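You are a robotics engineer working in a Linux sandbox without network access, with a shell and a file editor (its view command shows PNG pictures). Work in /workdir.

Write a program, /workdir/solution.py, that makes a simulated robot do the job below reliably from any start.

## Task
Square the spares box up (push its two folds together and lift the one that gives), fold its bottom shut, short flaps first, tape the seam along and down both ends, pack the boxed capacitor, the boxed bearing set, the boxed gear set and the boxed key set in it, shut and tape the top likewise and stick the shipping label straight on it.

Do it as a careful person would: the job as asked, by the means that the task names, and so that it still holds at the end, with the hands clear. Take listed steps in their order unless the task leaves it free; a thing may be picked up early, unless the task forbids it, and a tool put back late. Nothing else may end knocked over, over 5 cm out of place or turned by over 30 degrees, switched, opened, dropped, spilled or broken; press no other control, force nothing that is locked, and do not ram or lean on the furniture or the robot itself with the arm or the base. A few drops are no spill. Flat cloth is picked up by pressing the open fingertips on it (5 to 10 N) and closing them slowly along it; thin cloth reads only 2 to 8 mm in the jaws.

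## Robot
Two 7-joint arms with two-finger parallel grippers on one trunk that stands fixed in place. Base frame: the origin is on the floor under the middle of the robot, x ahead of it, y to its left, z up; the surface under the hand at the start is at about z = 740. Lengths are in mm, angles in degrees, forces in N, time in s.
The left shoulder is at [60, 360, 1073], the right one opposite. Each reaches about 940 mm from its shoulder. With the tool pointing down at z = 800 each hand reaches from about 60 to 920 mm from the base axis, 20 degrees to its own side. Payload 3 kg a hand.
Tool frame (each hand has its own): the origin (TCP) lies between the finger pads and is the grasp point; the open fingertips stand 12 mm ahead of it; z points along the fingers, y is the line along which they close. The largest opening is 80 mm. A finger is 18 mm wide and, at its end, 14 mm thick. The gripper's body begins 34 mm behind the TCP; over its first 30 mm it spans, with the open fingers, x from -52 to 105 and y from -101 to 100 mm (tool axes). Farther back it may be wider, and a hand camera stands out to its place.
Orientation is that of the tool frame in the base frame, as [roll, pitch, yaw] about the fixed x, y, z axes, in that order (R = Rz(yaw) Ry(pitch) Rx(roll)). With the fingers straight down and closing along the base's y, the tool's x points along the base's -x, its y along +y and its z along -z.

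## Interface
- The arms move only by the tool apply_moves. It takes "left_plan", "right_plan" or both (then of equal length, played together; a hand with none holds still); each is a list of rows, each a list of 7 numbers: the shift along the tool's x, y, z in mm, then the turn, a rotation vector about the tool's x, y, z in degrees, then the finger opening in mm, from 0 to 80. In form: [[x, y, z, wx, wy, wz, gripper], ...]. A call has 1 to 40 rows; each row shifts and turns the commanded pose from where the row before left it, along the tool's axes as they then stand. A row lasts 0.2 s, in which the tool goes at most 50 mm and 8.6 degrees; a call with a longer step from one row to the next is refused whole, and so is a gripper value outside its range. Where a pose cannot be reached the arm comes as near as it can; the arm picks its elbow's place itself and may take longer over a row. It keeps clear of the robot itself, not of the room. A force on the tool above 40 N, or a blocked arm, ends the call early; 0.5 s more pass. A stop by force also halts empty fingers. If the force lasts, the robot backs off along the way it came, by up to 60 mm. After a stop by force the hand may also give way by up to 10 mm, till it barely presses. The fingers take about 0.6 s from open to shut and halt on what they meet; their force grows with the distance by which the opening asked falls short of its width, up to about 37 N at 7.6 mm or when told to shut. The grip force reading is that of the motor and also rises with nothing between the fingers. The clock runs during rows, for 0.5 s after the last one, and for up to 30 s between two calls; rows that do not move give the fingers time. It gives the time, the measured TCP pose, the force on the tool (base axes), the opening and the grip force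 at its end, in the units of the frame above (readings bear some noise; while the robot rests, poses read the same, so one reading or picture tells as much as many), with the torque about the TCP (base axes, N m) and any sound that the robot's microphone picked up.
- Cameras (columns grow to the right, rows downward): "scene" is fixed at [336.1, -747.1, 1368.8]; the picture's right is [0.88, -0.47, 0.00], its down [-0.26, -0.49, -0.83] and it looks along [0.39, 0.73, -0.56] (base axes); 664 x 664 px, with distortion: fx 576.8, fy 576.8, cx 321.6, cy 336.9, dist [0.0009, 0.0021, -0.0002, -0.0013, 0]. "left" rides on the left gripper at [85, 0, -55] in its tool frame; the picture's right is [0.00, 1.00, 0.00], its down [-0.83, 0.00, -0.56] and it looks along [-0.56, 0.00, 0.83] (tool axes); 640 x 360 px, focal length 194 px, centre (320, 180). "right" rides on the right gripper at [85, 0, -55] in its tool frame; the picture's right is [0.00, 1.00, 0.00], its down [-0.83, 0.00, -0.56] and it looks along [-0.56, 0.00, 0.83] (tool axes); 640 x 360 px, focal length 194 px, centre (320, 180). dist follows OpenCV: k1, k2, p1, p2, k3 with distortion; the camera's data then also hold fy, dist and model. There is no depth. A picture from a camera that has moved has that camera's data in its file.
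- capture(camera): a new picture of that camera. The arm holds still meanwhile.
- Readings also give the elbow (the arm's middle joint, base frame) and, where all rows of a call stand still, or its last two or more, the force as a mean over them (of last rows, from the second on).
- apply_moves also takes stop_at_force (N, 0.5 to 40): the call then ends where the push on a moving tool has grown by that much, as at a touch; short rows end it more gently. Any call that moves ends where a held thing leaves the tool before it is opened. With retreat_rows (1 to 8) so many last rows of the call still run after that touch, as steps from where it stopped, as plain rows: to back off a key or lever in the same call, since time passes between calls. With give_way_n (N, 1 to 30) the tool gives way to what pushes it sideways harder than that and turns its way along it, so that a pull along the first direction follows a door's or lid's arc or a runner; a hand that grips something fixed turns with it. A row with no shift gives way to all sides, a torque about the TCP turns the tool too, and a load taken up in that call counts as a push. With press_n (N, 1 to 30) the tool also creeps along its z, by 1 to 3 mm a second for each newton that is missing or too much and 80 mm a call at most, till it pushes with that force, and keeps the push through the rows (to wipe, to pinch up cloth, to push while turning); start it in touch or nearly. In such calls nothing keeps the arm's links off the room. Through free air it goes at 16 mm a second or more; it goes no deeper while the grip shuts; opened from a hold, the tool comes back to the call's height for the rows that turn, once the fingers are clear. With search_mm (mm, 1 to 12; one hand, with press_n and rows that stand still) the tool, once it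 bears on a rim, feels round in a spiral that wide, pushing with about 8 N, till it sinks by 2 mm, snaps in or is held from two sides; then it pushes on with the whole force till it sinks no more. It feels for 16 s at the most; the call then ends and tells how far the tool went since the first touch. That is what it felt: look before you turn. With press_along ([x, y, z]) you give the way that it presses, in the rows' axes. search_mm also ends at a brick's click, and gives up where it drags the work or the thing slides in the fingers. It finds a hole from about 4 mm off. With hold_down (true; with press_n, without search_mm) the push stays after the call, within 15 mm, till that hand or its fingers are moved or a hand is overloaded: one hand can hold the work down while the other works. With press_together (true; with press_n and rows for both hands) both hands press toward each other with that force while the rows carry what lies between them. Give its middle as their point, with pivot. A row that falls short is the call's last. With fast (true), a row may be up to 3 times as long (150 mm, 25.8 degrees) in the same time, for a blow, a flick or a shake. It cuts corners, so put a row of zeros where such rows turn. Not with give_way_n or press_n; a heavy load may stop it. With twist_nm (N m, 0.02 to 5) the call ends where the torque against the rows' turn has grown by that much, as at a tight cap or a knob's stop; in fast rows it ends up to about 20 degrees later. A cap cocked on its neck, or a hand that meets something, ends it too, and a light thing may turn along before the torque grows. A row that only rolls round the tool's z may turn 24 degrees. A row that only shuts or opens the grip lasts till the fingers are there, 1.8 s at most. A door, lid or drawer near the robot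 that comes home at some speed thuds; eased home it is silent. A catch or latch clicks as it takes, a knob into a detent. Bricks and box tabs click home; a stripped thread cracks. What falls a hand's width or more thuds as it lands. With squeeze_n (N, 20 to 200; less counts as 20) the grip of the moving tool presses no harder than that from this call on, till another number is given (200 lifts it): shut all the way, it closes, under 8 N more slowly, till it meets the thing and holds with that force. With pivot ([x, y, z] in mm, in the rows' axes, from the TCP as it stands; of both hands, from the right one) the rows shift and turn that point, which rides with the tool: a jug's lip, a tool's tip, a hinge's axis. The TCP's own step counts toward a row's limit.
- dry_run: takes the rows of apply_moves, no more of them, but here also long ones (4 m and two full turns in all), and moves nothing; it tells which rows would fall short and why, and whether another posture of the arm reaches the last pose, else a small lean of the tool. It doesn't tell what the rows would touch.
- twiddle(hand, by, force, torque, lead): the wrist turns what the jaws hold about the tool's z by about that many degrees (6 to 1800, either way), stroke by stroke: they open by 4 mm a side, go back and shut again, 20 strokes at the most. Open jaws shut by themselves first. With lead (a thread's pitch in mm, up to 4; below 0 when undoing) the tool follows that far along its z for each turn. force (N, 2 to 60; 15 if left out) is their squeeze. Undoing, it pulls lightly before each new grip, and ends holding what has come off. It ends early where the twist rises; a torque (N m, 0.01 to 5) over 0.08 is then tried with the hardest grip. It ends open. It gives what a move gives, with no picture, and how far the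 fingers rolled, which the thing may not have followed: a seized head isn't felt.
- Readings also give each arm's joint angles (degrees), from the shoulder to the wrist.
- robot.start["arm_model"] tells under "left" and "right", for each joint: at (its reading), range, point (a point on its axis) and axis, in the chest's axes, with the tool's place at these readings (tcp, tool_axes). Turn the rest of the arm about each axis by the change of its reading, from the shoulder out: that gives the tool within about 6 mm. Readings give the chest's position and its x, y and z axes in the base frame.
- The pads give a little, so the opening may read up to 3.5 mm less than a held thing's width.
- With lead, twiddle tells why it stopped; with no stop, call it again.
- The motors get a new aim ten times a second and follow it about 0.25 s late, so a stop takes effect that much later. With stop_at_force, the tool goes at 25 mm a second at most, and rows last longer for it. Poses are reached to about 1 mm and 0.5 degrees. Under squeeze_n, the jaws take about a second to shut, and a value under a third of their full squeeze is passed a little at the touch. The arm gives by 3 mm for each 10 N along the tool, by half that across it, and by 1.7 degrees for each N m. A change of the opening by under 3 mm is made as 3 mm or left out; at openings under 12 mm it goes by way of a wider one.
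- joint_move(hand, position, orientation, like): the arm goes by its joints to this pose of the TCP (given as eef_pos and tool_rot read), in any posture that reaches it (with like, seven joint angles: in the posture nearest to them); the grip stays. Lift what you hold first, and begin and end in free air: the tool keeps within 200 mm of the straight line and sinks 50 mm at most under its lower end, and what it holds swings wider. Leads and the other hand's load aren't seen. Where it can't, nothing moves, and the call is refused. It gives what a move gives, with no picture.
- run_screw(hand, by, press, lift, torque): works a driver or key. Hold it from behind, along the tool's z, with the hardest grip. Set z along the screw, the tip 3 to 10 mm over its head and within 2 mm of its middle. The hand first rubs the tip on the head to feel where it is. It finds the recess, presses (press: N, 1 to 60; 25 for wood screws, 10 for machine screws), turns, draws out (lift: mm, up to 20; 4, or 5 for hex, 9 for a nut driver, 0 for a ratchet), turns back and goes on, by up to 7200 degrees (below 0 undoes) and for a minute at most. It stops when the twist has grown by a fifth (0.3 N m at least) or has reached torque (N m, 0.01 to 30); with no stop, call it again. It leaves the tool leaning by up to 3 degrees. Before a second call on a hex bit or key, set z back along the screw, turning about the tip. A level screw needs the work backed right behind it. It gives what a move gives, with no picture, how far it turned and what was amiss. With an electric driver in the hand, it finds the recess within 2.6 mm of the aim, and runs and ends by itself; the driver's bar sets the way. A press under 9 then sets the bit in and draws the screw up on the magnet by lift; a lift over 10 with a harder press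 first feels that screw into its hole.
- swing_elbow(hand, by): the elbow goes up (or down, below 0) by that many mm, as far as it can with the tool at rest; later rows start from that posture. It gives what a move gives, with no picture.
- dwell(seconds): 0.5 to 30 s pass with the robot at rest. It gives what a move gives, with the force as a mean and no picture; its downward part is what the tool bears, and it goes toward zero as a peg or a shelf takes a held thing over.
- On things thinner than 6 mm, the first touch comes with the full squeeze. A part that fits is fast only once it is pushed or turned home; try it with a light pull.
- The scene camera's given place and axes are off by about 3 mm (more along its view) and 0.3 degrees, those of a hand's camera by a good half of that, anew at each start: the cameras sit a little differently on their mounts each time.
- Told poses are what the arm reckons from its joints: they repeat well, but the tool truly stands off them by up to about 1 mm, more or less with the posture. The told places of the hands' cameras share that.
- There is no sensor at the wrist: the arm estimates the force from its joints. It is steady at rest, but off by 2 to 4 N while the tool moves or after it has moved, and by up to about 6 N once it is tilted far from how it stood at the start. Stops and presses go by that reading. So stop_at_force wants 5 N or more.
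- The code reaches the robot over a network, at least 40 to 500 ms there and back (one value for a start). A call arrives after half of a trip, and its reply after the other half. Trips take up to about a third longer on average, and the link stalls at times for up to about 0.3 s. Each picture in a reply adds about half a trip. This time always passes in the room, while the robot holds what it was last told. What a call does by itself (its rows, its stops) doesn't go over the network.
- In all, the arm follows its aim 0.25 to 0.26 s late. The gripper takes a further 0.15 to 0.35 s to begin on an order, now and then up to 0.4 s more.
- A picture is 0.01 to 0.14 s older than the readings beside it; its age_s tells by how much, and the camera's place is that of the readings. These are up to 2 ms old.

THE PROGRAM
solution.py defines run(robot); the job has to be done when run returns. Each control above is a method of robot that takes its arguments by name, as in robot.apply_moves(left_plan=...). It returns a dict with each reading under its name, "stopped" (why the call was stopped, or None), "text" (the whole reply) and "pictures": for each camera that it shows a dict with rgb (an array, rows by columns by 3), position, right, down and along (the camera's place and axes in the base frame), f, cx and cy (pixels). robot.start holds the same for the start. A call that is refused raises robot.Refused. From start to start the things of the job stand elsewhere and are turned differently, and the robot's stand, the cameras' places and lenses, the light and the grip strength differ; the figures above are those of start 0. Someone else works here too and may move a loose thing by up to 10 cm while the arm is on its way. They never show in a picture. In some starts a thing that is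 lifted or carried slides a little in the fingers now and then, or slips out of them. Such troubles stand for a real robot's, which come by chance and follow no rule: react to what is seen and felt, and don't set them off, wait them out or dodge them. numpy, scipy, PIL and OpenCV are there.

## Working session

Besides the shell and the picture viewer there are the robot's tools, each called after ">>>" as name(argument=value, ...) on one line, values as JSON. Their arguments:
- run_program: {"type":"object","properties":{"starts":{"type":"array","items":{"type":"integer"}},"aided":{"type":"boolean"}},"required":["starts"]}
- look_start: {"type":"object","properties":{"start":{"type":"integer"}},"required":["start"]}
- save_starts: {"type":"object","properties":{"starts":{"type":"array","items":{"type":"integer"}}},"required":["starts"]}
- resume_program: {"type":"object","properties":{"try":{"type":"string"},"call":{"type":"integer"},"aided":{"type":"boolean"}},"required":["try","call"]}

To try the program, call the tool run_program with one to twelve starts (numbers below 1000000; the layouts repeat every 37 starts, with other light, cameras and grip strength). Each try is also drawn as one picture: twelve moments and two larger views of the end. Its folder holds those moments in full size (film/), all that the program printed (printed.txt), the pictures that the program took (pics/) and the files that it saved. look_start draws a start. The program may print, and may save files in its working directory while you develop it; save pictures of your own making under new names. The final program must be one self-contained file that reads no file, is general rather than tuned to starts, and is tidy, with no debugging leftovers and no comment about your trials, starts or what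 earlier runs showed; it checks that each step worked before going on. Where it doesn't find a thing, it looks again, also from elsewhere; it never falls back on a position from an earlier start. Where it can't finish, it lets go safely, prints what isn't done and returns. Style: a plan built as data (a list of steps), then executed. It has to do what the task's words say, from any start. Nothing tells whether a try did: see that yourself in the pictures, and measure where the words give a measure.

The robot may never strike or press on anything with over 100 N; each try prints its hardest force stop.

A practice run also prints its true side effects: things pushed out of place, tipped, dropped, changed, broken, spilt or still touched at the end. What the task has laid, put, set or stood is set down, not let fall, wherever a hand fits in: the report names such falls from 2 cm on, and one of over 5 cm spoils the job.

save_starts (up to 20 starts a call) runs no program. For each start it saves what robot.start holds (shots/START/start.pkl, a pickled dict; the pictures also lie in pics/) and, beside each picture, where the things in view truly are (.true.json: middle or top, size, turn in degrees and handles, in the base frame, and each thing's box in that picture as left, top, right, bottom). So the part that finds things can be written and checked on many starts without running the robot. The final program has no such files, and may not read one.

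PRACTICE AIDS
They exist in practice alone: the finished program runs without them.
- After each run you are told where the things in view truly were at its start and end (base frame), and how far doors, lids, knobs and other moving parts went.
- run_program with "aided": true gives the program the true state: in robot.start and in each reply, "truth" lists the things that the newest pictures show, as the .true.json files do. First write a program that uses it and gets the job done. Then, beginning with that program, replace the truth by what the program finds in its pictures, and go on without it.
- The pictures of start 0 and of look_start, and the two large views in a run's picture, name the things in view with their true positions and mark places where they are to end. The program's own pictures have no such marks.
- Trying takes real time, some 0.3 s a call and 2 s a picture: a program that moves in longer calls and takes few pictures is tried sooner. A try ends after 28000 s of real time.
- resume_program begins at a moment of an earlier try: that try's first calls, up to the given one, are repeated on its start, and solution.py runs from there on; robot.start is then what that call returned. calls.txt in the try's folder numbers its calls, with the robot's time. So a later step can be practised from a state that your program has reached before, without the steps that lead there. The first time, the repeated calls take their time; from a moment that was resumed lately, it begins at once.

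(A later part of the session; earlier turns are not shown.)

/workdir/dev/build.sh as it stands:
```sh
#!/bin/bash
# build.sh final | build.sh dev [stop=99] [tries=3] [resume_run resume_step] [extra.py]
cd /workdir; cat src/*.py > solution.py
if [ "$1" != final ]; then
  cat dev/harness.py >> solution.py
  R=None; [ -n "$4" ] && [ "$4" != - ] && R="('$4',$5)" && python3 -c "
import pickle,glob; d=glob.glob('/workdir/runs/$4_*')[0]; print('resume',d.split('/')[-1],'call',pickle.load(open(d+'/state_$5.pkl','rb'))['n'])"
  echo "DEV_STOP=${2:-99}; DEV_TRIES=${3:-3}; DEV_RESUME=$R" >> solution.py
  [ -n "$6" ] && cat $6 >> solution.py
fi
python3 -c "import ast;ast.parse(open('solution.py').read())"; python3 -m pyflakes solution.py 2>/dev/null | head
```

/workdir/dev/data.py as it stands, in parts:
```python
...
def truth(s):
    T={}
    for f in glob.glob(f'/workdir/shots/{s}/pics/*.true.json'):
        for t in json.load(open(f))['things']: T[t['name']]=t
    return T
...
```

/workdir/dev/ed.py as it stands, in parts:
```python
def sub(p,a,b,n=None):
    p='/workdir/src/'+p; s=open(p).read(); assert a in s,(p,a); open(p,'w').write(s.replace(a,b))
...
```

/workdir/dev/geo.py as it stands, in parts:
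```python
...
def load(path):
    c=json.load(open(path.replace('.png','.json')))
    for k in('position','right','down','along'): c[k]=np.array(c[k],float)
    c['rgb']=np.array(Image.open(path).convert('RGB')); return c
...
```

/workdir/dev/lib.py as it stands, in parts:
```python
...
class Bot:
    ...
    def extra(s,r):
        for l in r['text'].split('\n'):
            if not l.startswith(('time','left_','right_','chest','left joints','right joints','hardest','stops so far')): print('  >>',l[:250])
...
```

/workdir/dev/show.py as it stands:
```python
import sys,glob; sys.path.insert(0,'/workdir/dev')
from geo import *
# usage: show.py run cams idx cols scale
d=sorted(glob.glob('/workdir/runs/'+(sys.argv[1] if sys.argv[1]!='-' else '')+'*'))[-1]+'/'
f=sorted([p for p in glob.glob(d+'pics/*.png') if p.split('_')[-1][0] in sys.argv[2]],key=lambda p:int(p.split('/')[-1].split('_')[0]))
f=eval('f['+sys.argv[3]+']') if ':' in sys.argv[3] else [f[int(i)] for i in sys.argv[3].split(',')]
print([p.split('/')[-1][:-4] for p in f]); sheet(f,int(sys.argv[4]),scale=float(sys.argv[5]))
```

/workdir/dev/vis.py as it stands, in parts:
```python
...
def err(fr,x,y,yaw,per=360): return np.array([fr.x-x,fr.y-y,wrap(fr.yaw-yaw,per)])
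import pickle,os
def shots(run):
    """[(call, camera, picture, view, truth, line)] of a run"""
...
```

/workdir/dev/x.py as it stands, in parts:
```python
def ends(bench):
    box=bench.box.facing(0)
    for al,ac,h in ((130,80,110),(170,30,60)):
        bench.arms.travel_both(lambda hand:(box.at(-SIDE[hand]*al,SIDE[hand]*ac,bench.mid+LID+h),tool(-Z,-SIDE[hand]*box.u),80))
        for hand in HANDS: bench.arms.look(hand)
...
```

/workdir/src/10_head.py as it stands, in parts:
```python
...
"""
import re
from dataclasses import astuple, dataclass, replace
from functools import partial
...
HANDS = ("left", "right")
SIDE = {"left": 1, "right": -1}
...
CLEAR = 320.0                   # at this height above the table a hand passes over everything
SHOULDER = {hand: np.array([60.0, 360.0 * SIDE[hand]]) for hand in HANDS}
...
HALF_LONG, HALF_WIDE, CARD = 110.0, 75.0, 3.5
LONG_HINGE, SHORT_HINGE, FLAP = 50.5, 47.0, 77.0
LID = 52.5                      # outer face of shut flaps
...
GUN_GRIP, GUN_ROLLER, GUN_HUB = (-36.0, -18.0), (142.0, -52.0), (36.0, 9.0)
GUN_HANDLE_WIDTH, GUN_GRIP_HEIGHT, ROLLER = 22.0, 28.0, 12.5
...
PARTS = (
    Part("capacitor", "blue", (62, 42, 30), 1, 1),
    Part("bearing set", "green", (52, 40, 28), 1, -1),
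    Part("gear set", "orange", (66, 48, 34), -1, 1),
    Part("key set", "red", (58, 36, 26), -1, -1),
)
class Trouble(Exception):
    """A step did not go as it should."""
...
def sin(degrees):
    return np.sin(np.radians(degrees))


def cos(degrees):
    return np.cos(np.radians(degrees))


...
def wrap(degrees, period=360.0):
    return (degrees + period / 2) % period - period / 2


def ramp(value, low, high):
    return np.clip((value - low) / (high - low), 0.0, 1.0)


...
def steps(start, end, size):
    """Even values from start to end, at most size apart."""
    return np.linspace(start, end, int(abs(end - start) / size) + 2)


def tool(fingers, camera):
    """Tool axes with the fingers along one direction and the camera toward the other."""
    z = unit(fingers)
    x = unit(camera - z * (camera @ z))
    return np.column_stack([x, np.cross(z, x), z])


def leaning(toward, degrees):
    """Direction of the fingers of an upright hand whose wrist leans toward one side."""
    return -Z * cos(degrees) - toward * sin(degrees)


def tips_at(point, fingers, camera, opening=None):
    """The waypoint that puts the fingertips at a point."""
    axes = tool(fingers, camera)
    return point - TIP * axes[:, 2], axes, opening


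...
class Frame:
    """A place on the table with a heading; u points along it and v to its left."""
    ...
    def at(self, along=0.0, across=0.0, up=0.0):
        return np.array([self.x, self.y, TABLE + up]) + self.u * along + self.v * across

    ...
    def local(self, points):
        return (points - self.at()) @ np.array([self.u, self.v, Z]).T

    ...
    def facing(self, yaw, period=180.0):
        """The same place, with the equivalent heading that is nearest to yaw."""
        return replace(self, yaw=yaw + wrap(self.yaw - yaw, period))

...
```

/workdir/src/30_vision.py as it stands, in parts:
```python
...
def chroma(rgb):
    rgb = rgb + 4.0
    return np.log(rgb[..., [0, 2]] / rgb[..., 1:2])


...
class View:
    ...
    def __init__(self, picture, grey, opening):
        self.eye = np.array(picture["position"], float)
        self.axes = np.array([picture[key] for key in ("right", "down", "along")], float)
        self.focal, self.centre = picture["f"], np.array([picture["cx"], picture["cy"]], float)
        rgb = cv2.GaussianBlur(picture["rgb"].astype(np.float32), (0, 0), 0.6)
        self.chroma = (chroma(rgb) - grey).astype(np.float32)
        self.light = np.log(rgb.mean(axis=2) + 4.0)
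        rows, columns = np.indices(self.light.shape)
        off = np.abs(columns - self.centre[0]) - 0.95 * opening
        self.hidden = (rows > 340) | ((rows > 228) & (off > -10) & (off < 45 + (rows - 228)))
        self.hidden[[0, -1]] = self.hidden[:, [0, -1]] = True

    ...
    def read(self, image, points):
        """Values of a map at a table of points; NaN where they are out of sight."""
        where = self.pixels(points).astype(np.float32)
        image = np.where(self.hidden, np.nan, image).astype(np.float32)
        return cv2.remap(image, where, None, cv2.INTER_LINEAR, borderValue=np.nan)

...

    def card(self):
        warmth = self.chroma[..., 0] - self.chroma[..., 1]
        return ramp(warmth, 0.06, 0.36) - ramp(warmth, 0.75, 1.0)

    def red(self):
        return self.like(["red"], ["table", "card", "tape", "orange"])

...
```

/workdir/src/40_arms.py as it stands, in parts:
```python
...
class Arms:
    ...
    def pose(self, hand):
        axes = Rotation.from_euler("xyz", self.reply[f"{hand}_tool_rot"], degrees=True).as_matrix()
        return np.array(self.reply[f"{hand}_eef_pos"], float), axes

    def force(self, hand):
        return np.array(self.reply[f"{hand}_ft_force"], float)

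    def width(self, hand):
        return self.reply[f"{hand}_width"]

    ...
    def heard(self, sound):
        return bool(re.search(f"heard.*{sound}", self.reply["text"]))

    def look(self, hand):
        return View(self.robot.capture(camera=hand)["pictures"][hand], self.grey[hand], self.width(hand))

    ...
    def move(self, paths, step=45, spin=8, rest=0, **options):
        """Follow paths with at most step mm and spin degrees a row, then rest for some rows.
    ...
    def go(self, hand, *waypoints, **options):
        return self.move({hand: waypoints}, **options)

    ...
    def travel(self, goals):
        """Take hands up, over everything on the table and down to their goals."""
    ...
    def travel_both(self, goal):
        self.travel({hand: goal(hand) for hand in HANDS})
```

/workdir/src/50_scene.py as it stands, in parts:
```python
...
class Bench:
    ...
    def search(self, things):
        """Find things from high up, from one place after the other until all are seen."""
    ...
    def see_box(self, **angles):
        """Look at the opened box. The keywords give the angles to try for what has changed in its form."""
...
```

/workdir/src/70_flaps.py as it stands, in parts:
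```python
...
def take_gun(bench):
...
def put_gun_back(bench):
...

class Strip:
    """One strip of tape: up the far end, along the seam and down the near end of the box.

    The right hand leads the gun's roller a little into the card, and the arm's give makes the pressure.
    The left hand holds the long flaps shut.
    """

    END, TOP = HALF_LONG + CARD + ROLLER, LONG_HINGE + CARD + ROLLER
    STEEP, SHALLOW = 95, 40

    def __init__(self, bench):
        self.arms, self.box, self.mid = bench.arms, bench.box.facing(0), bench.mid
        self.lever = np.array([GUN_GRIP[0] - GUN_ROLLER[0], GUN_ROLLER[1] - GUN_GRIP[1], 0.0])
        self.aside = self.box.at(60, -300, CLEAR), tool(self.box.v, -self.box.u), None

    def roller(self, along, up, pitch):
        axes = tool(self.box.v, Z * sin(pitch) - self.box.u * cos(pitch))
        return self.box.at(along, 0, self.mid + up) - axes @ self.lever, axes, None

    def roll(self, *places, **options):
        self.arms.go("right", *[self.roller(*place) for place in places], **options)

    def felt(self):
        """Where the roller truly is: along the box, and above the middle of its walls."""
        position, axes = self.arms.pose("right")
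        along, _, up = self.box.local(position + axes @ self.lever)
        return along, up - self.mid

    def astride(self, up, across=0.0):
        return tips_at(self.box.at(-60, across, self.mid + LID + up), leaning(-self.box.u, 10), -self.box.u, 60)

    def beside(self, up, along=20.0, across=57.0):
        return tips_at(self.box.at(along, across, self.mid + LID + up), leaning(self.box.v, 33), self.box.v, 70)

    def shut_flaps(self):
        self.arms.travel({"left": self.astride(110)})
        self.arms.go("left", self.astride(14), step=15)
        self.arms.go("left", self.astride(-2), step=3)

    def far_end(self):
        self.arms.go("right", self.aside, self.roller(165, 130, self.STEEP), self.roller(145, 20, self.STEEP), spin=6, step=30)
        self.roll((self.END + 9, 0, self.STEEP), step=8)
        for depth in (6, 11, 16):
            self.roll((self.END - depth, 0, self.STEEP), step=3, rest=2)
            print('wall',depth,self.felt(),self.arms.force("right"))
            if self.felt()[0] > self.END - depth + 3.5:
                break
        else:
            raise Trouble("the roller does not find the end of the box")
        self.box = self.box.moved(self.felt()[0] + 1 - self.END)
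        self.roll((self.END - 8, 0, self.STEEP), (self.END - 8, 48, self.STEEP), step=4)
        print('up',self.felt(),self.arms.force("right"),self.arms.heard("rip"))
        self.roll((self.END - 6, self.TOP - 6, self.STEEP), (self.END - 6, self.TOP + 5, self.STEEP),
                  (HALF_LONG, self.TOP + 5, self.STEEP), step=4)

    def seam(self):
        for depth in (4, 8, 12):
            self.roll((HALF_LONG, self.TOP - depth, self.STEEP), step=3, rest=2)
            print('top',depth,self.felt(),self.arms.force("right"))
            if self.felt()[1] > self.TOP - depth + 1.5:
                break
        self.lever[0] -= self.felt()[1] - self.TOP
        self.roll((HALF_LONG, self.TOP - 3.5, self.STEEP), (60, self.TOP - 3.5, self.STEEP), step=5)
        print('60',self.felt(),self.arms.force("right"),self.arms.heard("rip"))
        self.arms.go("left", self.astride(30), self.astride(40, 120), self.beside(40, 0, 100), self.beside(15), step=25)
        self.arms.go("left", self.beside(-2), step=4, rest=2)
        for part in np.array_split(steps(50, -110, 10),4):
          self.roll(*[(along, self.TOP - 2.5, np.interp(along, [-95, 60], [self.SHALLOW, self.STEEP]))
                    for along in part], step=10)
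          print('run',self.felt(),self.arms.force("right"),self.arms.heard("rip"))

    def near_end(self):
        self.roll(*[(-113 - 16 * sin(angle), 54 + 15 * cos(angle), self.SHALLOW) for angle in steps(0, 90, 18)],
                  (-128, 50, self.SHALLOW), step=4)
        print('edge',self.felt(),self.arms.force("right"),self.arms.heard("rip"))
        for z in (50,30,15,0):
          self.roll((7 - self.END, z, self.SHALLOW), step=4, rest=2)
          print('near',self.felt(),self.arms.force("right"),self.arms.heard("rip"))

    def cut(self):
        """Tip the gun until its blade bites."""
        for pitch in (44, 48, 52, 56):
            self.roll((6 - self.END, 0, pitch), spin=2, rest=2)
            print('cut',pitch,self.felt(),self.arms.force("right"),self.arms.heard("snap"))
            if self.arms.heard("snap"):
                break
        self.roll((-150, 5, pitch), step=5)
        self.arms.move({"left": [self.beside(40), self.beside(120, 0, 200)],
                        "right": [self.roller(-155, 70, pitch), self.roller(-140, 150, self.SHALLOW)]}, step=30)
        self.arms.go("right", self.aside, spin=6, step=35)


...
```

```bash
cd /workdir && cat dev/ed.py && PYTHONPATH=dev python3 - <<'E'
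from ed import *
s=open('src/70_flaps.py').read()
a=s.index('class Strip:')
new='''class Strip:
    """One strip of tape: up the far end, along the seam and down the near end of the box.

    The right hand leads the gun's roller a little into the card, and the arm's give makes the pressure.
    The left hand holds the long flaps shut.
    """

    END, TOP = HALF_LONG + CARD + ROLLER, LONG_HINGE + CARD + ROLLER
    STEEP, SHALLOW = 100, 36
    LEVER = np.array([GUN_GRIP[0] - GUN_ROLLER[0], GUN_ROLLER[1] - GUN_GRIP[1], 0.0])

    def __init__(self, bench):
        self.arms, self.box, self.mid = bench.arms, bench.box.facing(0), bench.mid
        self.aside = self.box.at(60, -300, CLEAR), tool(self.box.v, -self.box.u), None
        self.lead = np.zeros(3)
        self.unloaded = None

    def roller(self, along, up, pitch):
        axes = tool(self.box.v, Z * sin(pitch) - self.box.u * cos(pitch))
        return self.box.at(along, 0, self.mid + up) + self.lead - axes @ self.LEVER, axes, None

    def roll(self, *places, **options):
        self.arms.go("right", *[self.roller(*place) for place in places], **options)

    def hover(self, *places):
        """Move free of the card, and note what the arm feels there."""
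        self.roll(*places, step=6, rest=2)
        self.unloaded = self.arms.force("right")

    def lay(self, places, normal, push, give):
        """Roll through places, leading the roller so deep that it pushes with a force (give is in mm per N)."""
        for place in places:
            for _ in range(9):
                self.roll(place, step=6, rest=3)
                missing = push - (self.arms.force("right") - self.unloaded) @ normal
                p,A=self.arms.pose("right"); print(np.array(place),'lead',self.lead[[0,2]],'F %.1f'%(push-missing),'T',self.arms.reply['right_wrist_torque'][1],'d %.1f'%((p+A@self.LEVER-self.box.at(place[0],0,self.mid+place[1])-self.lead)@normal),self.arms.width("right"),self.arms.reply.get('heard') or '')
                self.lead -= normal * np.clip(missing * give, -4, 4)
                if missing < push / 5:
                    break
            if missing > push / 2 or abs(self.lead @ normal) > 28:
                raise Trouble("the roller does not bear on the box")

    def astride(self, up, across=0.0):
        return tips_at(self.box.at(-60, across, self.mid + LID + up), leaning(-self.box.u, 10), -self.box.u, 60)

    def beside(self, up, along=20.0, across=57.0):
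        return tips_at(self.box.at(along, across, self.mid + LID + up), leaning(self.box.v, 33), self.box.v, 70)

    def shut_flaps(self):
        self.arms.travel({"left": self.astride(110)})
        self.arms.go("left", self.astride(14), step=15)
        self.arms.go("left", self.astride(-3), step=3)

    def far_end(self):
        self.arms.go("right", self.aside, self.roller(165, 130, self.STEEP), self.roller(148, 20, self.STEEP), spin=6, step=30)
        self.hover((self.END + 10, 0, self.STEEP))
        self.lay([(self.END, up, self.STEEP) for up in steps(0, 46, 12)], self.box.u, 5.5, 1.0)
        self.hover((self.END + 4, 56, self.STEEP), (self.END + 4, self.TOP + 7, self.STEEP),
                   (HALF_LONG + 3, self.TOP + 7, self.STEEP))

    def seam(self):
        def places(*alongs):
            return [(along, self.TOP, np.interp(along, [-95, 60], [self.SHALLOW, self.STEEP])) for along in alongs]

        self.lay(places(HALF_LONG + 3, 90, 65), Z, 8, 0.35)
        self.arms.go("left", self.astride(30), self.astride(40, 120), self.beside(40, 0, 100), self.beside(15), step=25)
        self.arms.go("left", self.beside(-3), step=4, rest=2)
        self.lead = Z * self.lead[2]
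        self.lay(places(*steps(45, -106, 20)), Z, 7, 0.4)

    def near_end(self):
        self.roll((-106, self.TOP + 8, self.SHALLOW), (-self.END - 12, self.TOP + 8, self.SHALLOW), step=6)
        self.lead += 4 * Z
        self.hover((-self.END - 12, 45, self.SHALLOW))
        self.lay([(-self.END, up, self.SHALLOW) for up in steps(45, 0, 12)], -self.box.u, 5.5, 1.0)

    def cut(self):
        """Tip the gun until its blade bites."""
        for pitch in range(self.SHALLOW + 4, 58, 3):
            self.roll((-self.END, 0, pitch), spin=2, rest=2)
            print('cut',pitch,self.arms.force("right")-self.unloaded,self.arms.width("right"),self.arms.heard("snap"))
            if self.arms.heard("snap"):
                break
        self.lead *= 0
        self.roll((-150, 5, pitch), step=5)
        self.arms.move({"left": [self.beside(40), self.beside(120, 0, 200)],
                        "right": [self.roller(-155, 70, pitch), self.roller(-140, 150, self.SHALLOW)]}, step=30)
        self.arms.go("right", self.aside, spin=6, step=35)


def tape_seam(bench):
    take_gun(bench)
    strip = Strip(bench)
    for stage in (strip.shut_flaps, strip.far_end, strip.seam, strip.near_end, strip.cut):
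        stage()
    put_gun_back(bench)


def is_taped(bench):
    """Tape shows on both sides of the seam, all along it and well down both ends."""
    arms, lid = bench.arms, bench.mid + LID
    bench.see_box(short=(90,), right=(55, 90), left=(55, 90))
    box = bench.box.facing(0)
    arms.travel_both(lambda hand: (box.at(-SIDE[hand] * 150, SIDE[hand] * 15, lid + 115), tool(-Z, -SIDE[hand] * box.u), 80))
    for hand in HANDS:
        view, end = arms.look(hand), -SIDE[hand] * (HALF_LONG + CARD)
        line = [(along, lid) for along in steps(0, 0.95 * end, 10)] + [(end, lid - down) for down in steps(10, 40, 5)]
        tape = view.read(view.tape(), box.place([[(along, across, up) for across in (-10, 10)] for along, up in line]))
        print(hand,tape.T)
        if np.nanmin(tape.mean(axis=1)) < 0.5:
            return False
    return True


'''
open('src/70_flaps.py','w').write(s[:a]+new)
sub('src/30_vision.py','''    def card(self):
        warmth = self.chroma[..., 0] - self.chroma[..., 1]
        return ramp(warmth, 0.06, 0.36) - ramp(warmth, 0.75, 1.0)
''','''    def card(self):
        return ramp(self.warmth, 0.06, 0.36) - self.tape()

    def tape(self):
        return ramp(self.warmth, 0.75, 1.0)
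''')
sub('src/30_vision.py','''        self.light = np.log''','''        self.warmth = self.chroma[..., 0] - self.chroma[..., 1]
        self.light = np.log''')
sub('src/40_arms.py','''        return bool(re.search(f"heard.*{sound}", self.reply["text"]))''','''        return sound in str(self.reply.get("heard"))''')
E
python3 - <<'E'
import sys; sys.path.insert(0,'/workdir/dev'); from vis import *
for n,c,P,v,T,l in shots('049'):
    box=Frame(551.5,-19.7,-1.7); end=-SIDE[c]*113.5; lid=178.5
    line=[(a,lid) for a in steps(0,.95*end,14)]+[(end,lid-d) for d in np.arange(5,75,7)]
    w=v.read(v.warmth,box.place([[(a,b,u) for b in(0,45)] for a,u in line])); print(c); print(np.round(w.T*100))
E
dev/build.sh dev 9 1 048 8
```

```text
def sub(p,a,b,n=None):
    p='/workdir/src/'+p; s=open(p).read(); assert a in s,(p,a); open(p,'w').write(s.replace(a,b))
def cut(p,a,b,new):
    p='/workdir/src/'+p; s=open(p).read(); i=s.index(a); j=s.index(b,i) if b else len(s); open(p,'w').write(s[:i]+new+s[j:])
resume 048_start8 call 105Traceback (most recent call last):
  File "<stdin>", line 120, in <module>
  File "/workdir/dev/ed.py", line 2, in sub
    p='/workdir/src/'+p; s=open(p).read(); assert a in s,(p,a); open(p,'w').write(s.replace(a,b))
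                           ~~~~^^^
FileNotFoundError: [Errno 2] No such file or directory: '/workdir/src/src/30_vision.py'
Traceback (most recent call last):
  File "<stdin>", line 5, in <module>
AttributeError: 'View' object has no attribute 'warmth'
```

```bash
cd /workdir && PYTHONPATH=dev python3 - <<'E'
from ed import *
sub('30_vision.py','''    def card(self):
        warmth = self.chroma[..., 0] - self.chroma[..., 1]
        return ramp(warmth, 0.06, 0.36) - ramp(warmth, 0.75, 1.0)
''','''    def card(self):
        return ramp(self.warmth, 0.06, 0.36) - self.tape()

    def tape(self):
        return ramp(self.warmth, 0.75, 1.0)
''')
sub('30_vision.py','''        self.light = np.log''','''        self.warmth = self.chroma[..., 0] - self.chroma[..., 1]
        self.light = np.log''')
sub('40_arms.py','''        return bool(re.search(f"heard.*{sound}", self.reply["text"]))''','''        return sound in str(self.reply.get("heard"))''')
sub('10_head.py','import re\n','')
E
sed -i 's/^import pickle,os/import pickle,os,re/' dev/vis.py
python3 - <<'E'
import sys; sys.path.insert(0,'/workdir/dev'); from vis import *
for n,c,P,v,T,l in shots('049'):
    box=Frame(551.5,-19.7,-1.7); end=-SIDE[c]*113.5; lid=178.5
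    line=[(a,lid) for a in steps(0,.95*end,14)]+[(end,lid-d) for d in np.arange(5,75,7)]
    w=v.read(v.warmth,box.place([[(a,b,u) for b in(0,45)] for a,u in line])); print(c); print(np.round(w.T*100))
E
dev/build.sh dev 9 1 048 8
```

```text
left
[[120. 120. 121. 122. 122. 120. 120. 119. 111. 100. 115.  89.  56.  53.  54.  54.  54.  53.  53.]
 [ 45.  45.  44.  45.  45.  44.  44.  43.  49.  52.  53.  54.  54.  55.  55.  53.  53.  53.  53.]]
right
[[115. 116. 117. 114. 115. 117. 113. 111. 106.  53.  51.  54.  53.  55.  66.  88.  87.  73.  52.]
 [ nan  nan  nan  44.  44.  43.  43.  44.  37.  49.  50.  52.  52.  51.  51.  50.  53.  50.  51.]]
left
[[117. 122. 122. 122. 122. 122. 121. 121. 113. 139. 135. 114.  55.  56.  55.  55.  55.  54.  55.]
 [ 45.  45.  44.  45.  44.  44.  43.  43.  61.  49.  55.  54.  55.  55.  55.  56.  56.  55.  54.]]
right
[[ 94.  81.  83.  87.  87.  96.  94.  96.  95.  50.  54.  52.  52.  53.  73. 129. 134.  89.  53.]
 [ 43.  44.  45.  nan  nan  nan  nan  nan  nan  nan  52.  52.  50.  51.  51.  52.  51.  55.  54.]]
resume 048_start8 call 105
```

>>> resume_program(try="048_start8", call=105, aided=true)

```text
start 8: the program ran to its end; ended at 448 s after 81 calls; force stops 0; side effects: none; picture: runs/050_start8/film.png
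truly, at the start (base frame, mm): spares box middle [531.0, 21.0, 742.0], turned 9.0 degrees; boxed capacitor middle [698.0, 417.0, 767.0], turned -157.0 degrees; spares box inside top [538.0, -24.0, 818.0], turned 9.0 degrees; boxed bearing set middle [604.0, 377.0, 766.0], turned -152.0 degrees; boxed gear set middle [742.0, 321.0, 769.0], turned -162.0 degrees; boxed key set middle [652.0, 273.0, 765.0], turned -145.0 degrees; shipping label middle [790.0, -232.0, 815.0], turned -105.0 degrees; spares box front bottom flap middle [545.0, -67.0, 742.0], turned to 0.0 degrees (shut 90.0, open 0.0); spares box left bottom flap middle [509.0, -69.0, 748.0], turned to 0.0 degrees (shut 90.0, open 0.0); spares box back bottom flap middle [693.0, -45.0, 751.0], turned to 0.0 degrees (shut 90.0, open 0.0); spares box right bottom flap middle [727.0, -36.0, 744.0], turned to -0.0 degrees (shut 90.0, open 0.0); spares box left wall middle [497.0, 15.0, 748.0], turned to 2.0 degrees (shut 90.0, open 0.0); label feeder middle [815.0, -239.0, 777.0], turned -105.0 degrees; spares box back wall middle [680.0, 43.0, 751.0], turned to 178.0 degrees (shut 90.0, open 0.0); picking board middle [677.0, 346.0, 746.0], turned -154.0 degrees; spares box left top flap middle [484.0, 99.0, 748.0], turned to 0.0 degrees (shut 90.0, open 0.0)
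truly, at the end (base frame, mm): spares box middle [552.0, -97.0, 866.0], turned 0.0 degrees; boxed capacitor middle [698.0, 417.0, 767.0], turned -157.0 degrees; spares box inside top [553.0, -21.0, 911.0], turned 0.0 degrees; boxed bearing set middle [604.0, 377.0, 766.0], turned -152.0 degrees; boxed gear set middle [742.0, 321.0, 769.0], turned -162.0 degrees; boxed key set middle [652.0, 273.0, 765.0], turned -145.0 degrees; shipping label middle [790.0, -232.0, 815.0], turned -105.0 degrees; spares box right bottom flap middle [629.0, -20.0, 913.0], turned to 89.9 degrees (shut 90.0, open 0.0); spares box left bottom flap middle [481.0, -21.0, 913.0], turned to 89.9 degrees (shut 90.0, open 0.0); spares box right wall middle [667.0, -21.0, 866.0], turned to 88.3 degrees (shut 90.0, open 0.0); spares box left wall middle [443.0, -20.0, 866.0], turned to 88.3 degrees (shut 90.0, open 0.0); spares box front bottom flap middle [553.0, -59.0, 917.0], turned to 90.2 degrees (shut 90.0, open 0.0); spares box back bottom flap middle [557.0, 18.0, 917.0], turned to 90.2 degrees (shut 90.0, open 0.0); spares box back wall middle [558.0, 56.0, 866.0], turned to 91.7 degrees (shut 90.0, open 0.0); spares box right top flap middle [667.0, -22.0, 782.0], turned to -0.0 degrees (shut 90.0, open 0.0); spares box left top flap middle [443.0, -20.0, 782.0], turned to 0.3 degrees (shut 90.0, open 0.0)
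truly, parts that move: spares box front bottom flap turns from 90 (shut) to 0 (open) degrees: 0 at the start, 0 to 90.3 on the way, 90.2 at the end; spares box left bottom flap turns from 90 (shut) to 0 (open) degrees: 0 at the start, 0 to 90 on the way, 89.9 at the end; spares box back bottom flap turns from 90 (shut) to 0 (open) degrees: 0 at the start, 0 to 90.3 on the way, 90.2 at the end; spares box right bottom flap turns from 90 (shut) to 0 (open) degrees: -0 at the start, -0 to 90 on the way, 89.9 at the end; spares box left wall turns from 90 (shut) to 0 (open) degrees: 2 at the start, 2 to 88.3 on the way, 88.3 at the end; spares box back wall turns from 90 (shut) to 0 (open) degrees: 178 at the start, 91.7 to 178 on the way, 91.7 at the end; spares box left top flap turns from 90 (shut) to 0 (open) degrees: 0 at the start, 0 to 0.3 on the way, 0.3 at the end; spares box front top flap turns from 90 (shut) to 0 (open) degrees: 1.3 at the start, 0.2 to 1.4 on the way, 0.2 at the end
5 T 0.01 d 0.1 21.8 
[113.   66.5 100. ] lead [-19.4  -2.6] F 5.1 T 0.19 d 1.5 21.8 rip
[113.   66.5 100. ] lead [-19.4  -3.6] F 7.3 T 0.27 d 2.4 21.8 
[ 90.   66.5 100. ] lead [-19.4  -3.9] F 9.3 T 0.46 d 2.8 21.8 rip
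[ 65.   66.5 100. ] lead [-19.4  -3.4] F 6.9 T 0.31 d 2.1 21.8 rip
[45.  66.5 93.8] lead [-0.  -3.8] F 7.4 T 0.34 d 1.9 22.2 
[26.1 66.5 86. ] lead [ 0.  -3.7] F 8.2 T 0.05 d 1.9 22.2 rip
[ 7.2 66.5 78.2] lead [ 0.  -3.2] F 6.8 T -0.17 d 1.3 21.8 rip
[-11.6  66.5  70.4] lead [ 0.  -3.3] F 7.9 T -0.13 d 1.5 21.8 rip
[-30.5  66.5  62.6] lead [ 0.  -2.9] F 6.0 T -0.19 d 0.6 21.8 rip
[-49.4  66.5  54.8] lead [ 0.  -3.3] F 7.4 T -0.17 d 0.8 21.8 rip
[-68.2  66.5  47. ] lead [ 0.  -3.1] F 4.0 T -0.26 d 0.4 21.8 rip
[-68.2  66.5  47. ] lead [ 0.  -4.3] F 6.5 T -0.36 d 1.6 21.8 
[-87.1  66.5  39.3] lead [ 0.  -4.5] F 5.3 T -0.34 d 1.7 21.8 rip
[-87.1  66.5  39.3] lead [ 0.  -5.2] F 5.5 T -0.34 d 2.4 21.8 
[-87.1  66.5  39.3] lead [ 0.  -5.8] F 6.3 T -0.43 d 2.7 21.8 
[-106.    66.5   36. ] lead [ 0.  -6.1] F 7.2 T -0.58 d 2.9 21.8 rip
[-126.   45.   36.] lead [ 0. -2.] F 1.5 T 0.19 d 0.2 21.8 
[-126.   45.   36.] lead [ 4. -2.] F 3.9 T 0.43 d 2.3 22.2 
[-126.   45.   36.] lead [ 5.6 -2. ] F 4.7 T 0.52 d 3.1 22.2 
[-126.    33.8   36. ] lead [ 6.3 -2. ] F 3.1 T 0.75 d 3.0 22.2 
[-126.    33.8   36. ] lead [ 8.7 -2. ] F 4.1 T 0.68 d 2.9 22.6 rip
[-126.    33.8   36. ] lead [10.1 -2. ] F 5.7 T 0.69 d 3.6 22.6 
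[-126.    22.5   36. ] lead [ 9.9 -2. ] F 2.9 T 0.56 d 2.6 22.6 
[-126.    22.5   36. ] lead [12.5 -2. ] F 4.9 T 0.76 d 3.6 22.9 rip
[-126.    11.2   36. ] lead [13.1 -2. ] F 3.8 T 0.63 d 3.4 22.9 
[-126.    11.2   36. ] lead [14.8 -2. ] F 4.9 T 0.76 d 3.7 23.3 
[-126.    0.   36.] lead [15.4 -2. ] F 4.0 T 0.71 d 3.4 23.3 
[-126.    0.   36.] lead [16.9 -2. ] F 3.8 T 0.67 d 3.3 23.7 
[-126.    0.   36.] lead [18.6 -2. ] F 4.5 T 0.64 d 3.7 23.7 
cut 40 [-3.5  0.3 -1.9] 24.1 False
cut 43 [-5.8  0.2 -0.1] 24.1 False
cut 46 [-11.2   0.3   3.3] 24.1 False
cut 49 [-13.8   0.2   5.5] 24.4 False
cut 52 [-13.9   1.    8.3] 24.8 False
cut 55 [-13.2  -0.6   9.8] 25.2 False
left [[1. 1. 1. 1. 1. 1. 1. 1. 1. 1. 1. 1. 1. 1. 1. 1. 1. 1. 1. 1.]
 [1. 1. 1. 1. 1. 1. 1. 1. 1. 1. 1. 1. 1. 1. 1. 1. 1. 1. 1. 1.]]
right [[0.6 0.7 0.9 0.9 0.8 1.  1.  1.  0.9 1.  0.9 0.9 1.  1.  1.  1.  1.  1.  1.  1. ]
 [0.9 0.9 0.8 1.  1.  1.  1.  1.  1.  1.  1.  1.  1.  1.  1.  1.  1.  1.  1.  1. ]]
8@105 tape the botto t447 e[-0.9 1.2 -0.3] [89 90 78 80]/88.3 [90 90 90 90]
end @ 186
```

```bash
cd /workdir && head -24 runs/050_start8/printed.txt; grep -n -B1 "snap" runs/050_start8/log.txt | cut -c1-160; python3 dev/show.py 050 lr "-4:" 2 1.0
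```

```text
[126.   0. 100.] lead [0. 0.] F 0.6 T -0.09 d 1.8 21.8 
[126.   0. 100.] lead [-4.  0.] F 2.7 T -0.39 d 3.6 21.8 
[126.   0. 100.] lead [-6.8  0. ] F 4.4 T -0.64 d 4.6 22.2 
[126.   0. 100.] lead [-7.9  0. ] F 4.1 T -0.7 d 5.0 22.2 
[126.   0. 100.] lead [-9.3  0. ] F 4.0 T -0.7 d 5.5 22.2 
[126.   0. 100.] lead [-10.8   0. ] F 4.6 T -0.65 d 6.1 22.2 
[126.   11.5 100. ] lead [-11.7   0. ] F 4.0 T -0.71 d 5.8 22.6 rip
[126.   11.5 100. ] lead [-13.1   0. ] F 5.1 T -0.77 d 6.0 22.6 
[126.  23. 100.] lead [-13.5   0. ] F 3.5 T -0.77 d 5.1 22.6 rip
[126.  23. 100.] lead [-15.5   0. ] F 4.9 T -0.7 d 6.1 22.9 
[126.   34.5 100. ] lead [-16.1   0. ] F 4.0 T -0.73 d 5.4 22.9 
[126.   34.5 100. ] lead [-17.6   0. ] F 5.4 T -0.74 d 6.0 22.9 
[126.  46. 100.] lead [-17.6   0. ] F 4.0 T -0.71 d 5.5 22.9 rip
[126.  46. 100.] lead [-19.1   0. ] F 5.2 T -0.87 d 5.8 23.3 
[113.   66.5 100. ] lead [-19.4   0. ] F 0.5 T 0.01 d 0.1 21.8 
[113.   66.5 100. ] lead [-19.4  -2.6] F 5.1 T 0.19 d 1.5 21.8 rip
[113.   66.5 100. ] lead [-19.4  -3.6] F 7.3 T 0.27 d 2.4 21.8 
[ 90.   66.5 100. ] lead [-19.4  -3.9] F 9.3 T 0.46 d 2.8 21.8 rip
[ 65.   66.5 100. ] lead [-19.4  -3.4] F 6.9 T 0.31 d 2.1 21.8 rip
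[45.  66.5 93.8] lead [-0.  -3.8] F 7.4 T 0.34 d 1.9 22.2 
[26.1 66.5 86. ] lead [ 0.  -3.7] F 8.2 T 0.05 d 1.9 22.2 rip
[ 7.2 66.5 78.2] lead [ 0.  -3.2] F 6.8 T -0.17 d 1.3 21.8 rip
[-11.6  66.5  70.4] lead [ 0.  -3.3] F 7.9 T -0.13 d 1.5 21.8 rip
[-30.5  66.5  62.6] lead [ 0.  -2.9] F 6.0 T -0.19 d 0.6 21.8 rip
88-174 t417.8 apply_moves cut:1128<tape_seam:1137<attempt:1198 | l [ 557.3  186.4 1048.7] F[-0.9 -1.2 -1.5] w69.9 | r [ 289.2  -11.8 1148.1] F[ 3.3 -3.3 -5.7] w
89:      >> heard: snap
['225_left', '226_right', '228_left', '229_right']
```

View /workdir/v/a.png

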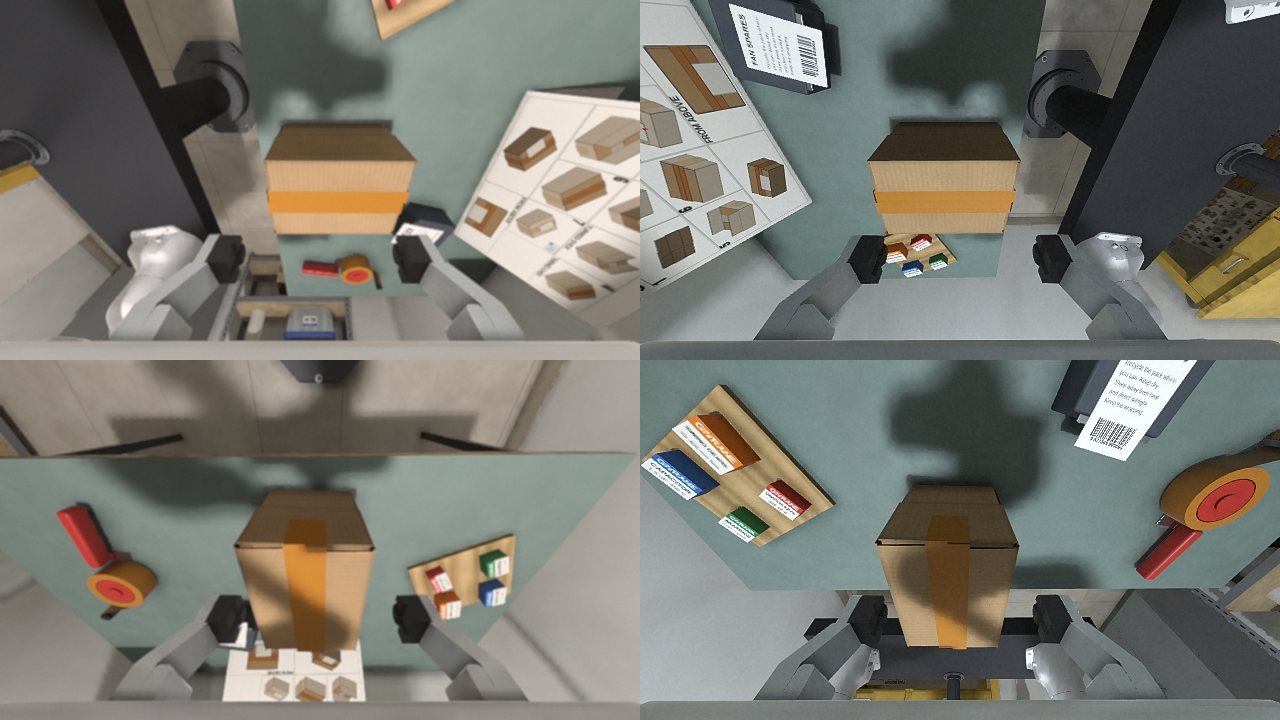

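```bash
cd /workdir
PYTHONPATH=dev python3 - <<'E'
from ed import *
cut('70_flaps.py','    def lay(self','    def astride','''    def lay(self, places, normal, push, give):
        """Roll through places, leading the roller so deep that it pushes with a force (give is in mm per N)."""
        felt = 0.0
        for place in places:
            for _ in range(2 if felt > push / 2 else 7):
                self.roll(place, step=6, rest=3)
                felt = (self.arms.force("right") - self.unloaded) @ normal
                self.lead -= normal * np.clip((push - felt) * give, -4, 4)
                if felt > 0.78 * push:
                    break
            if felt < 1.5 or abs(self.lead @ normal) > 28:
                raise Trouble("the roller does not bear on the box")

''')
cut('70_flaps.py','    def cut(self','def tape_seam','''    def cut(self):
        """Draw the gun away and tip it, so that the tape parts on its blade."""
        self.roll((-self.END - 20, -6, self.SHALLOW), step=5)
        self.lead *= 0
        self.roll((-150, 20, 45), (-155, 70, 48), (-140, 150, 45), step=20)
        self.arms.go("left", self.beside(40), self.beside(120, 0, 200), step=30)
        self.arms.go("right", self.aside, spin=6, step=35)


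''')
sub('70_flaps.py','steps(45, 0, 12)], -self.box.u, 5.5','steps(45, -6, 14)], -self.box.u, 5.3')
sub('70_flaps.py','self.box.u, 5.5, 1.0','self.box.u, 5.3, 1.0')
cut('70_flaps.py','        tape = view.read','    return True','''        warmth = view.read(view.warmth, box.place([
            [(along, across, up) for across in (-10, 10, -48, 48)] for along, up in line]))
        if not np.nanmin(warmth[:, :2].mean(axis=1)) > np.nanmedian(warmth[:, 2:]) + 0.22:
            return False
''')
sub('30_vision.py','''        return ramp(self.warmth, 0.06, 0.36) - self.tape()

    def tape(self):
        return ramp(self.warmth, 0.75, 1.0)
''','''        return ramp(self.warmth, 0.06, 0.36) - ramp(self.warmth, 0.75, 1.0)
''')
E
cat dev/data.py; python3 - <<'E'
import sys; sys.path.insert(0,'/workdir/dev'); from vis import *
S=pickle.load(open('shots/0/start.pkl','rb')); print(S['arm_model']['left']['range'])
for n,c,P,v,T,l in shots('050')[-2:]:
    box=Frame(553,-20.5,0); end=-SIDE[c]*113.5; lid=178.5
    w=v.read(v.warmth,box.place([[(end,b,lid-d) for b in(0,45)] for d in np.arange(5,80,5)])); print(c,np.round(w.T*100))
print(truth(0).keys())
E
```

```text
import sys,json,glob; sys.path.insert(0,'/workdir/dev')
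from geo import *
def truth(s):
    T={}
    for f in glob.glob(f'/workdir/shots/{s}/pics/*.true.json'):
        for t in json.load(open(f))['things']: T[t['name']]=t
    return T
def frame(t):
    a=np.radians(t['yaw']); return np.array(t['centre'],float),np.array([np.cos(a),np.sin(a),0]),np.array([-np.sin(a),np.cos(a),0])
[[-164.0, 164.0], [-99.0, 99.0], [-164.0, 164.0], [6.0, 174.0], [-164.0, 164.0], [-33.0, 179.0], [-209.0, 119.0]]
left [[134. 140. 138. 136. 137. 136. 137. 137. 135. 135. 124.  88.  61.  54.  53.]
 [ 54.  53.  54.  55.  54.  55.  56.  53.  54.  54.  54.  54.  54.  53.  54.]]
right [[113. 127. 126. 120. 124. 123. 122. 119. 119. 127. 123. 100.  63.  55.  53.]
 [ 41.  50.  49.  54.  52.  52.  49.  51.  52.  53.  53.  51.  53.  54.  54.]]
dict_keys(['spares box', 'boxed capacitor', 'spares box inside', 'boxed bearing set', 'boxed gear set', 'boxed key set', 'shipping label', 'picking board', 'spares box left top flap', 'spares box left wall', 'spares box back bottom flap', 'spares box front top flap', 'spares box right wall', 'spares box back wall', 'spares box left bottom flap', 'spares box front bottom flap'])
```

```bash
cd /workdir && cat > dev/layout.py <<'E'
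import sys; sys.path.insert(0,'/workdir/dev'); from vis import *
exec(open('/workdir/src/40_arms.py').read())
def start(s): return pickle.load(open(f'/workdir/shots/{s}/start.pkl','rb'))
_o=np.array(start(13)['pictures']['scene']['position'])
def offset(s): return (np.array(start(s)['pictures']['scene']['position'])-_o)[:2]
def fr(t): return Frame(*t['centre'][:2],t['yaw'])
E
python3 - <<'E'
import sys; sys.path.insert(0,'/workdir/dev'); from layout import *
for s in range(37):
    T=truth(s); o=offset(s); b=T.get('picking board'); 
    its=[T.get('boxed '+p.name) for p in PARTS]
    B=fr(b) if b else None
    print(s,o.round(),np.array(astuple(B)).round() if B else None,[ (B.local(np.array(t['centre'],float))[:2].round().astype(int).tolist(),int(wrap(t['yaw']-B.yaw,180)),int(np.linalg.norm(np.array(t['centre'][:2])-SHOULDER['left']))) for t in its if t and B] if s%4==0 else max(int(np.linalg.norm(np.array(t['centre'][:2])-SHOULDER['left'])) for t in its if t), np.array(T['shipping label']['centre'][:2]),T['shipping label']['yaw']+90)
print(T['picking board'],T['boxed capacitor'])
E
```

```text
0 [ 35. -72.] [671. 274. -18.] [([-50, -55], -2, 559), ([52, -60], 3, 661), ([-49, 49], -7, 580), ([54, 55], 9, 680)] [ 811. -333.] 10.0
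1 [282.  97.] [ 777.  343. -171.] 774 [ 899. -195.] 0.0
2 [16. 50.] [654. 222. -45.] 684 [ 886. -375.] -13.0
3 [-188.   67.] None 701 [ 812. -330.] 37.0
4 [-40. -16.] None [] [ 817. -300.] 18.0
5 [-22.  46.] None 687 [ 736. -181.] -13.0
6 [398.  90.] [ 723.  295. -179.] 720 [ 903. -286.] 9.0
7 [ 250. 1440.] [781. 352.  47.] 801 [ 912. -171.] -26.0
8 [-26.  40.] [ 677.  346. -154.] [([-50, -55], -3, 640), ([52, -60], 2, 544), ([-47, 51], -8, 683), ([54, 55], 9, 598)] [ 790. -232.] -15.0
9 [ -62. -265.] None 785 [ 853. -293.] 15.0
10 [-140. 1420.] None 773 [ 932. -271.] 14.0
11 [352.  27.] [761. 256.  82.] 770 [ 901. -320.] 11.0
12 [324.   5.] None [] [ 928. -318.] 13.0
13 [0. 0.] None 649 [ 749. -345.] 0.0
14 [308. -71.] None 869 [ 889. -390.] 0.0
15 [-130. -526.] [664. 421. 113.] 674 [ 788. -138.] -14.0
16 [  85. 1379.] [ 617.  345. -102.] [([-51, -56], -2, 515), ([52, -60], 3, 490), ([-48, 50], -7, 616), ([54, 55], 9, 605)] [ 876. -267.] -35.0
17 [274. 126.] None 789 [ 949. -295.] 0.0
18 [-955. -694.] [ 690.  129. -164.] 739 [ 797. -350.] -5.0
19 [-80.  74.] [667. 386. 148.] 680 [ 837. -269.] 0.0
20 [240. -64.] None [] [ 849. -345.] 0.0
21 [-177.  -16.] [656. 167. 173.] 684 [ 851. -286.] 38.0
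22 [ 225. 1176.] [ 670.  225. -179.] 684 [ 849. -395.] 0.0
23 [-152. -128.] [507. 198. 150.] 536 [ 760. -425.] 11.0
24 [  97. -152.] None [] [ 842. -171.] -19.0
25 [  84. 1209.] [608. 309. 151.] 618 [ 854. -305.] -11.0
26 [  59. -175.] None 779 [ 817. -278.] -10.0
27 [250. -32.] [767. 246. -63.] 792 [ 849. -345.] 0.0
28 [367.  86.] None [] [ 901. -241.] 21.0
29 [-170. -214.] None 729 [ 859. -299.] 8.0
30 [157. 134.] [657. 338. -19.] 666 [ 910. -238.] 2.0
31 [ 352. 1239.] [782. 189.  95.] 810 [ 949. -395.] 0.0
32 [302.  55.] None [] [ 845. -283.] -17.0
33 [ 203. -231.] [708. 132. -36.] 755 [ 913. -353.] 24.0
34 [-27.  -4.] [702. 218.  28.] 736 [ 819. -366.] 35.0
35 [  26. 1319.] None 842 [ 899. -345.] 0.0
36 [-105.   27.] None [] [ 869. -324.] -23.0Traceback (most recent call last):
  File "<stdin>", line 7, in <module>
KeyError: 'picking board'
```

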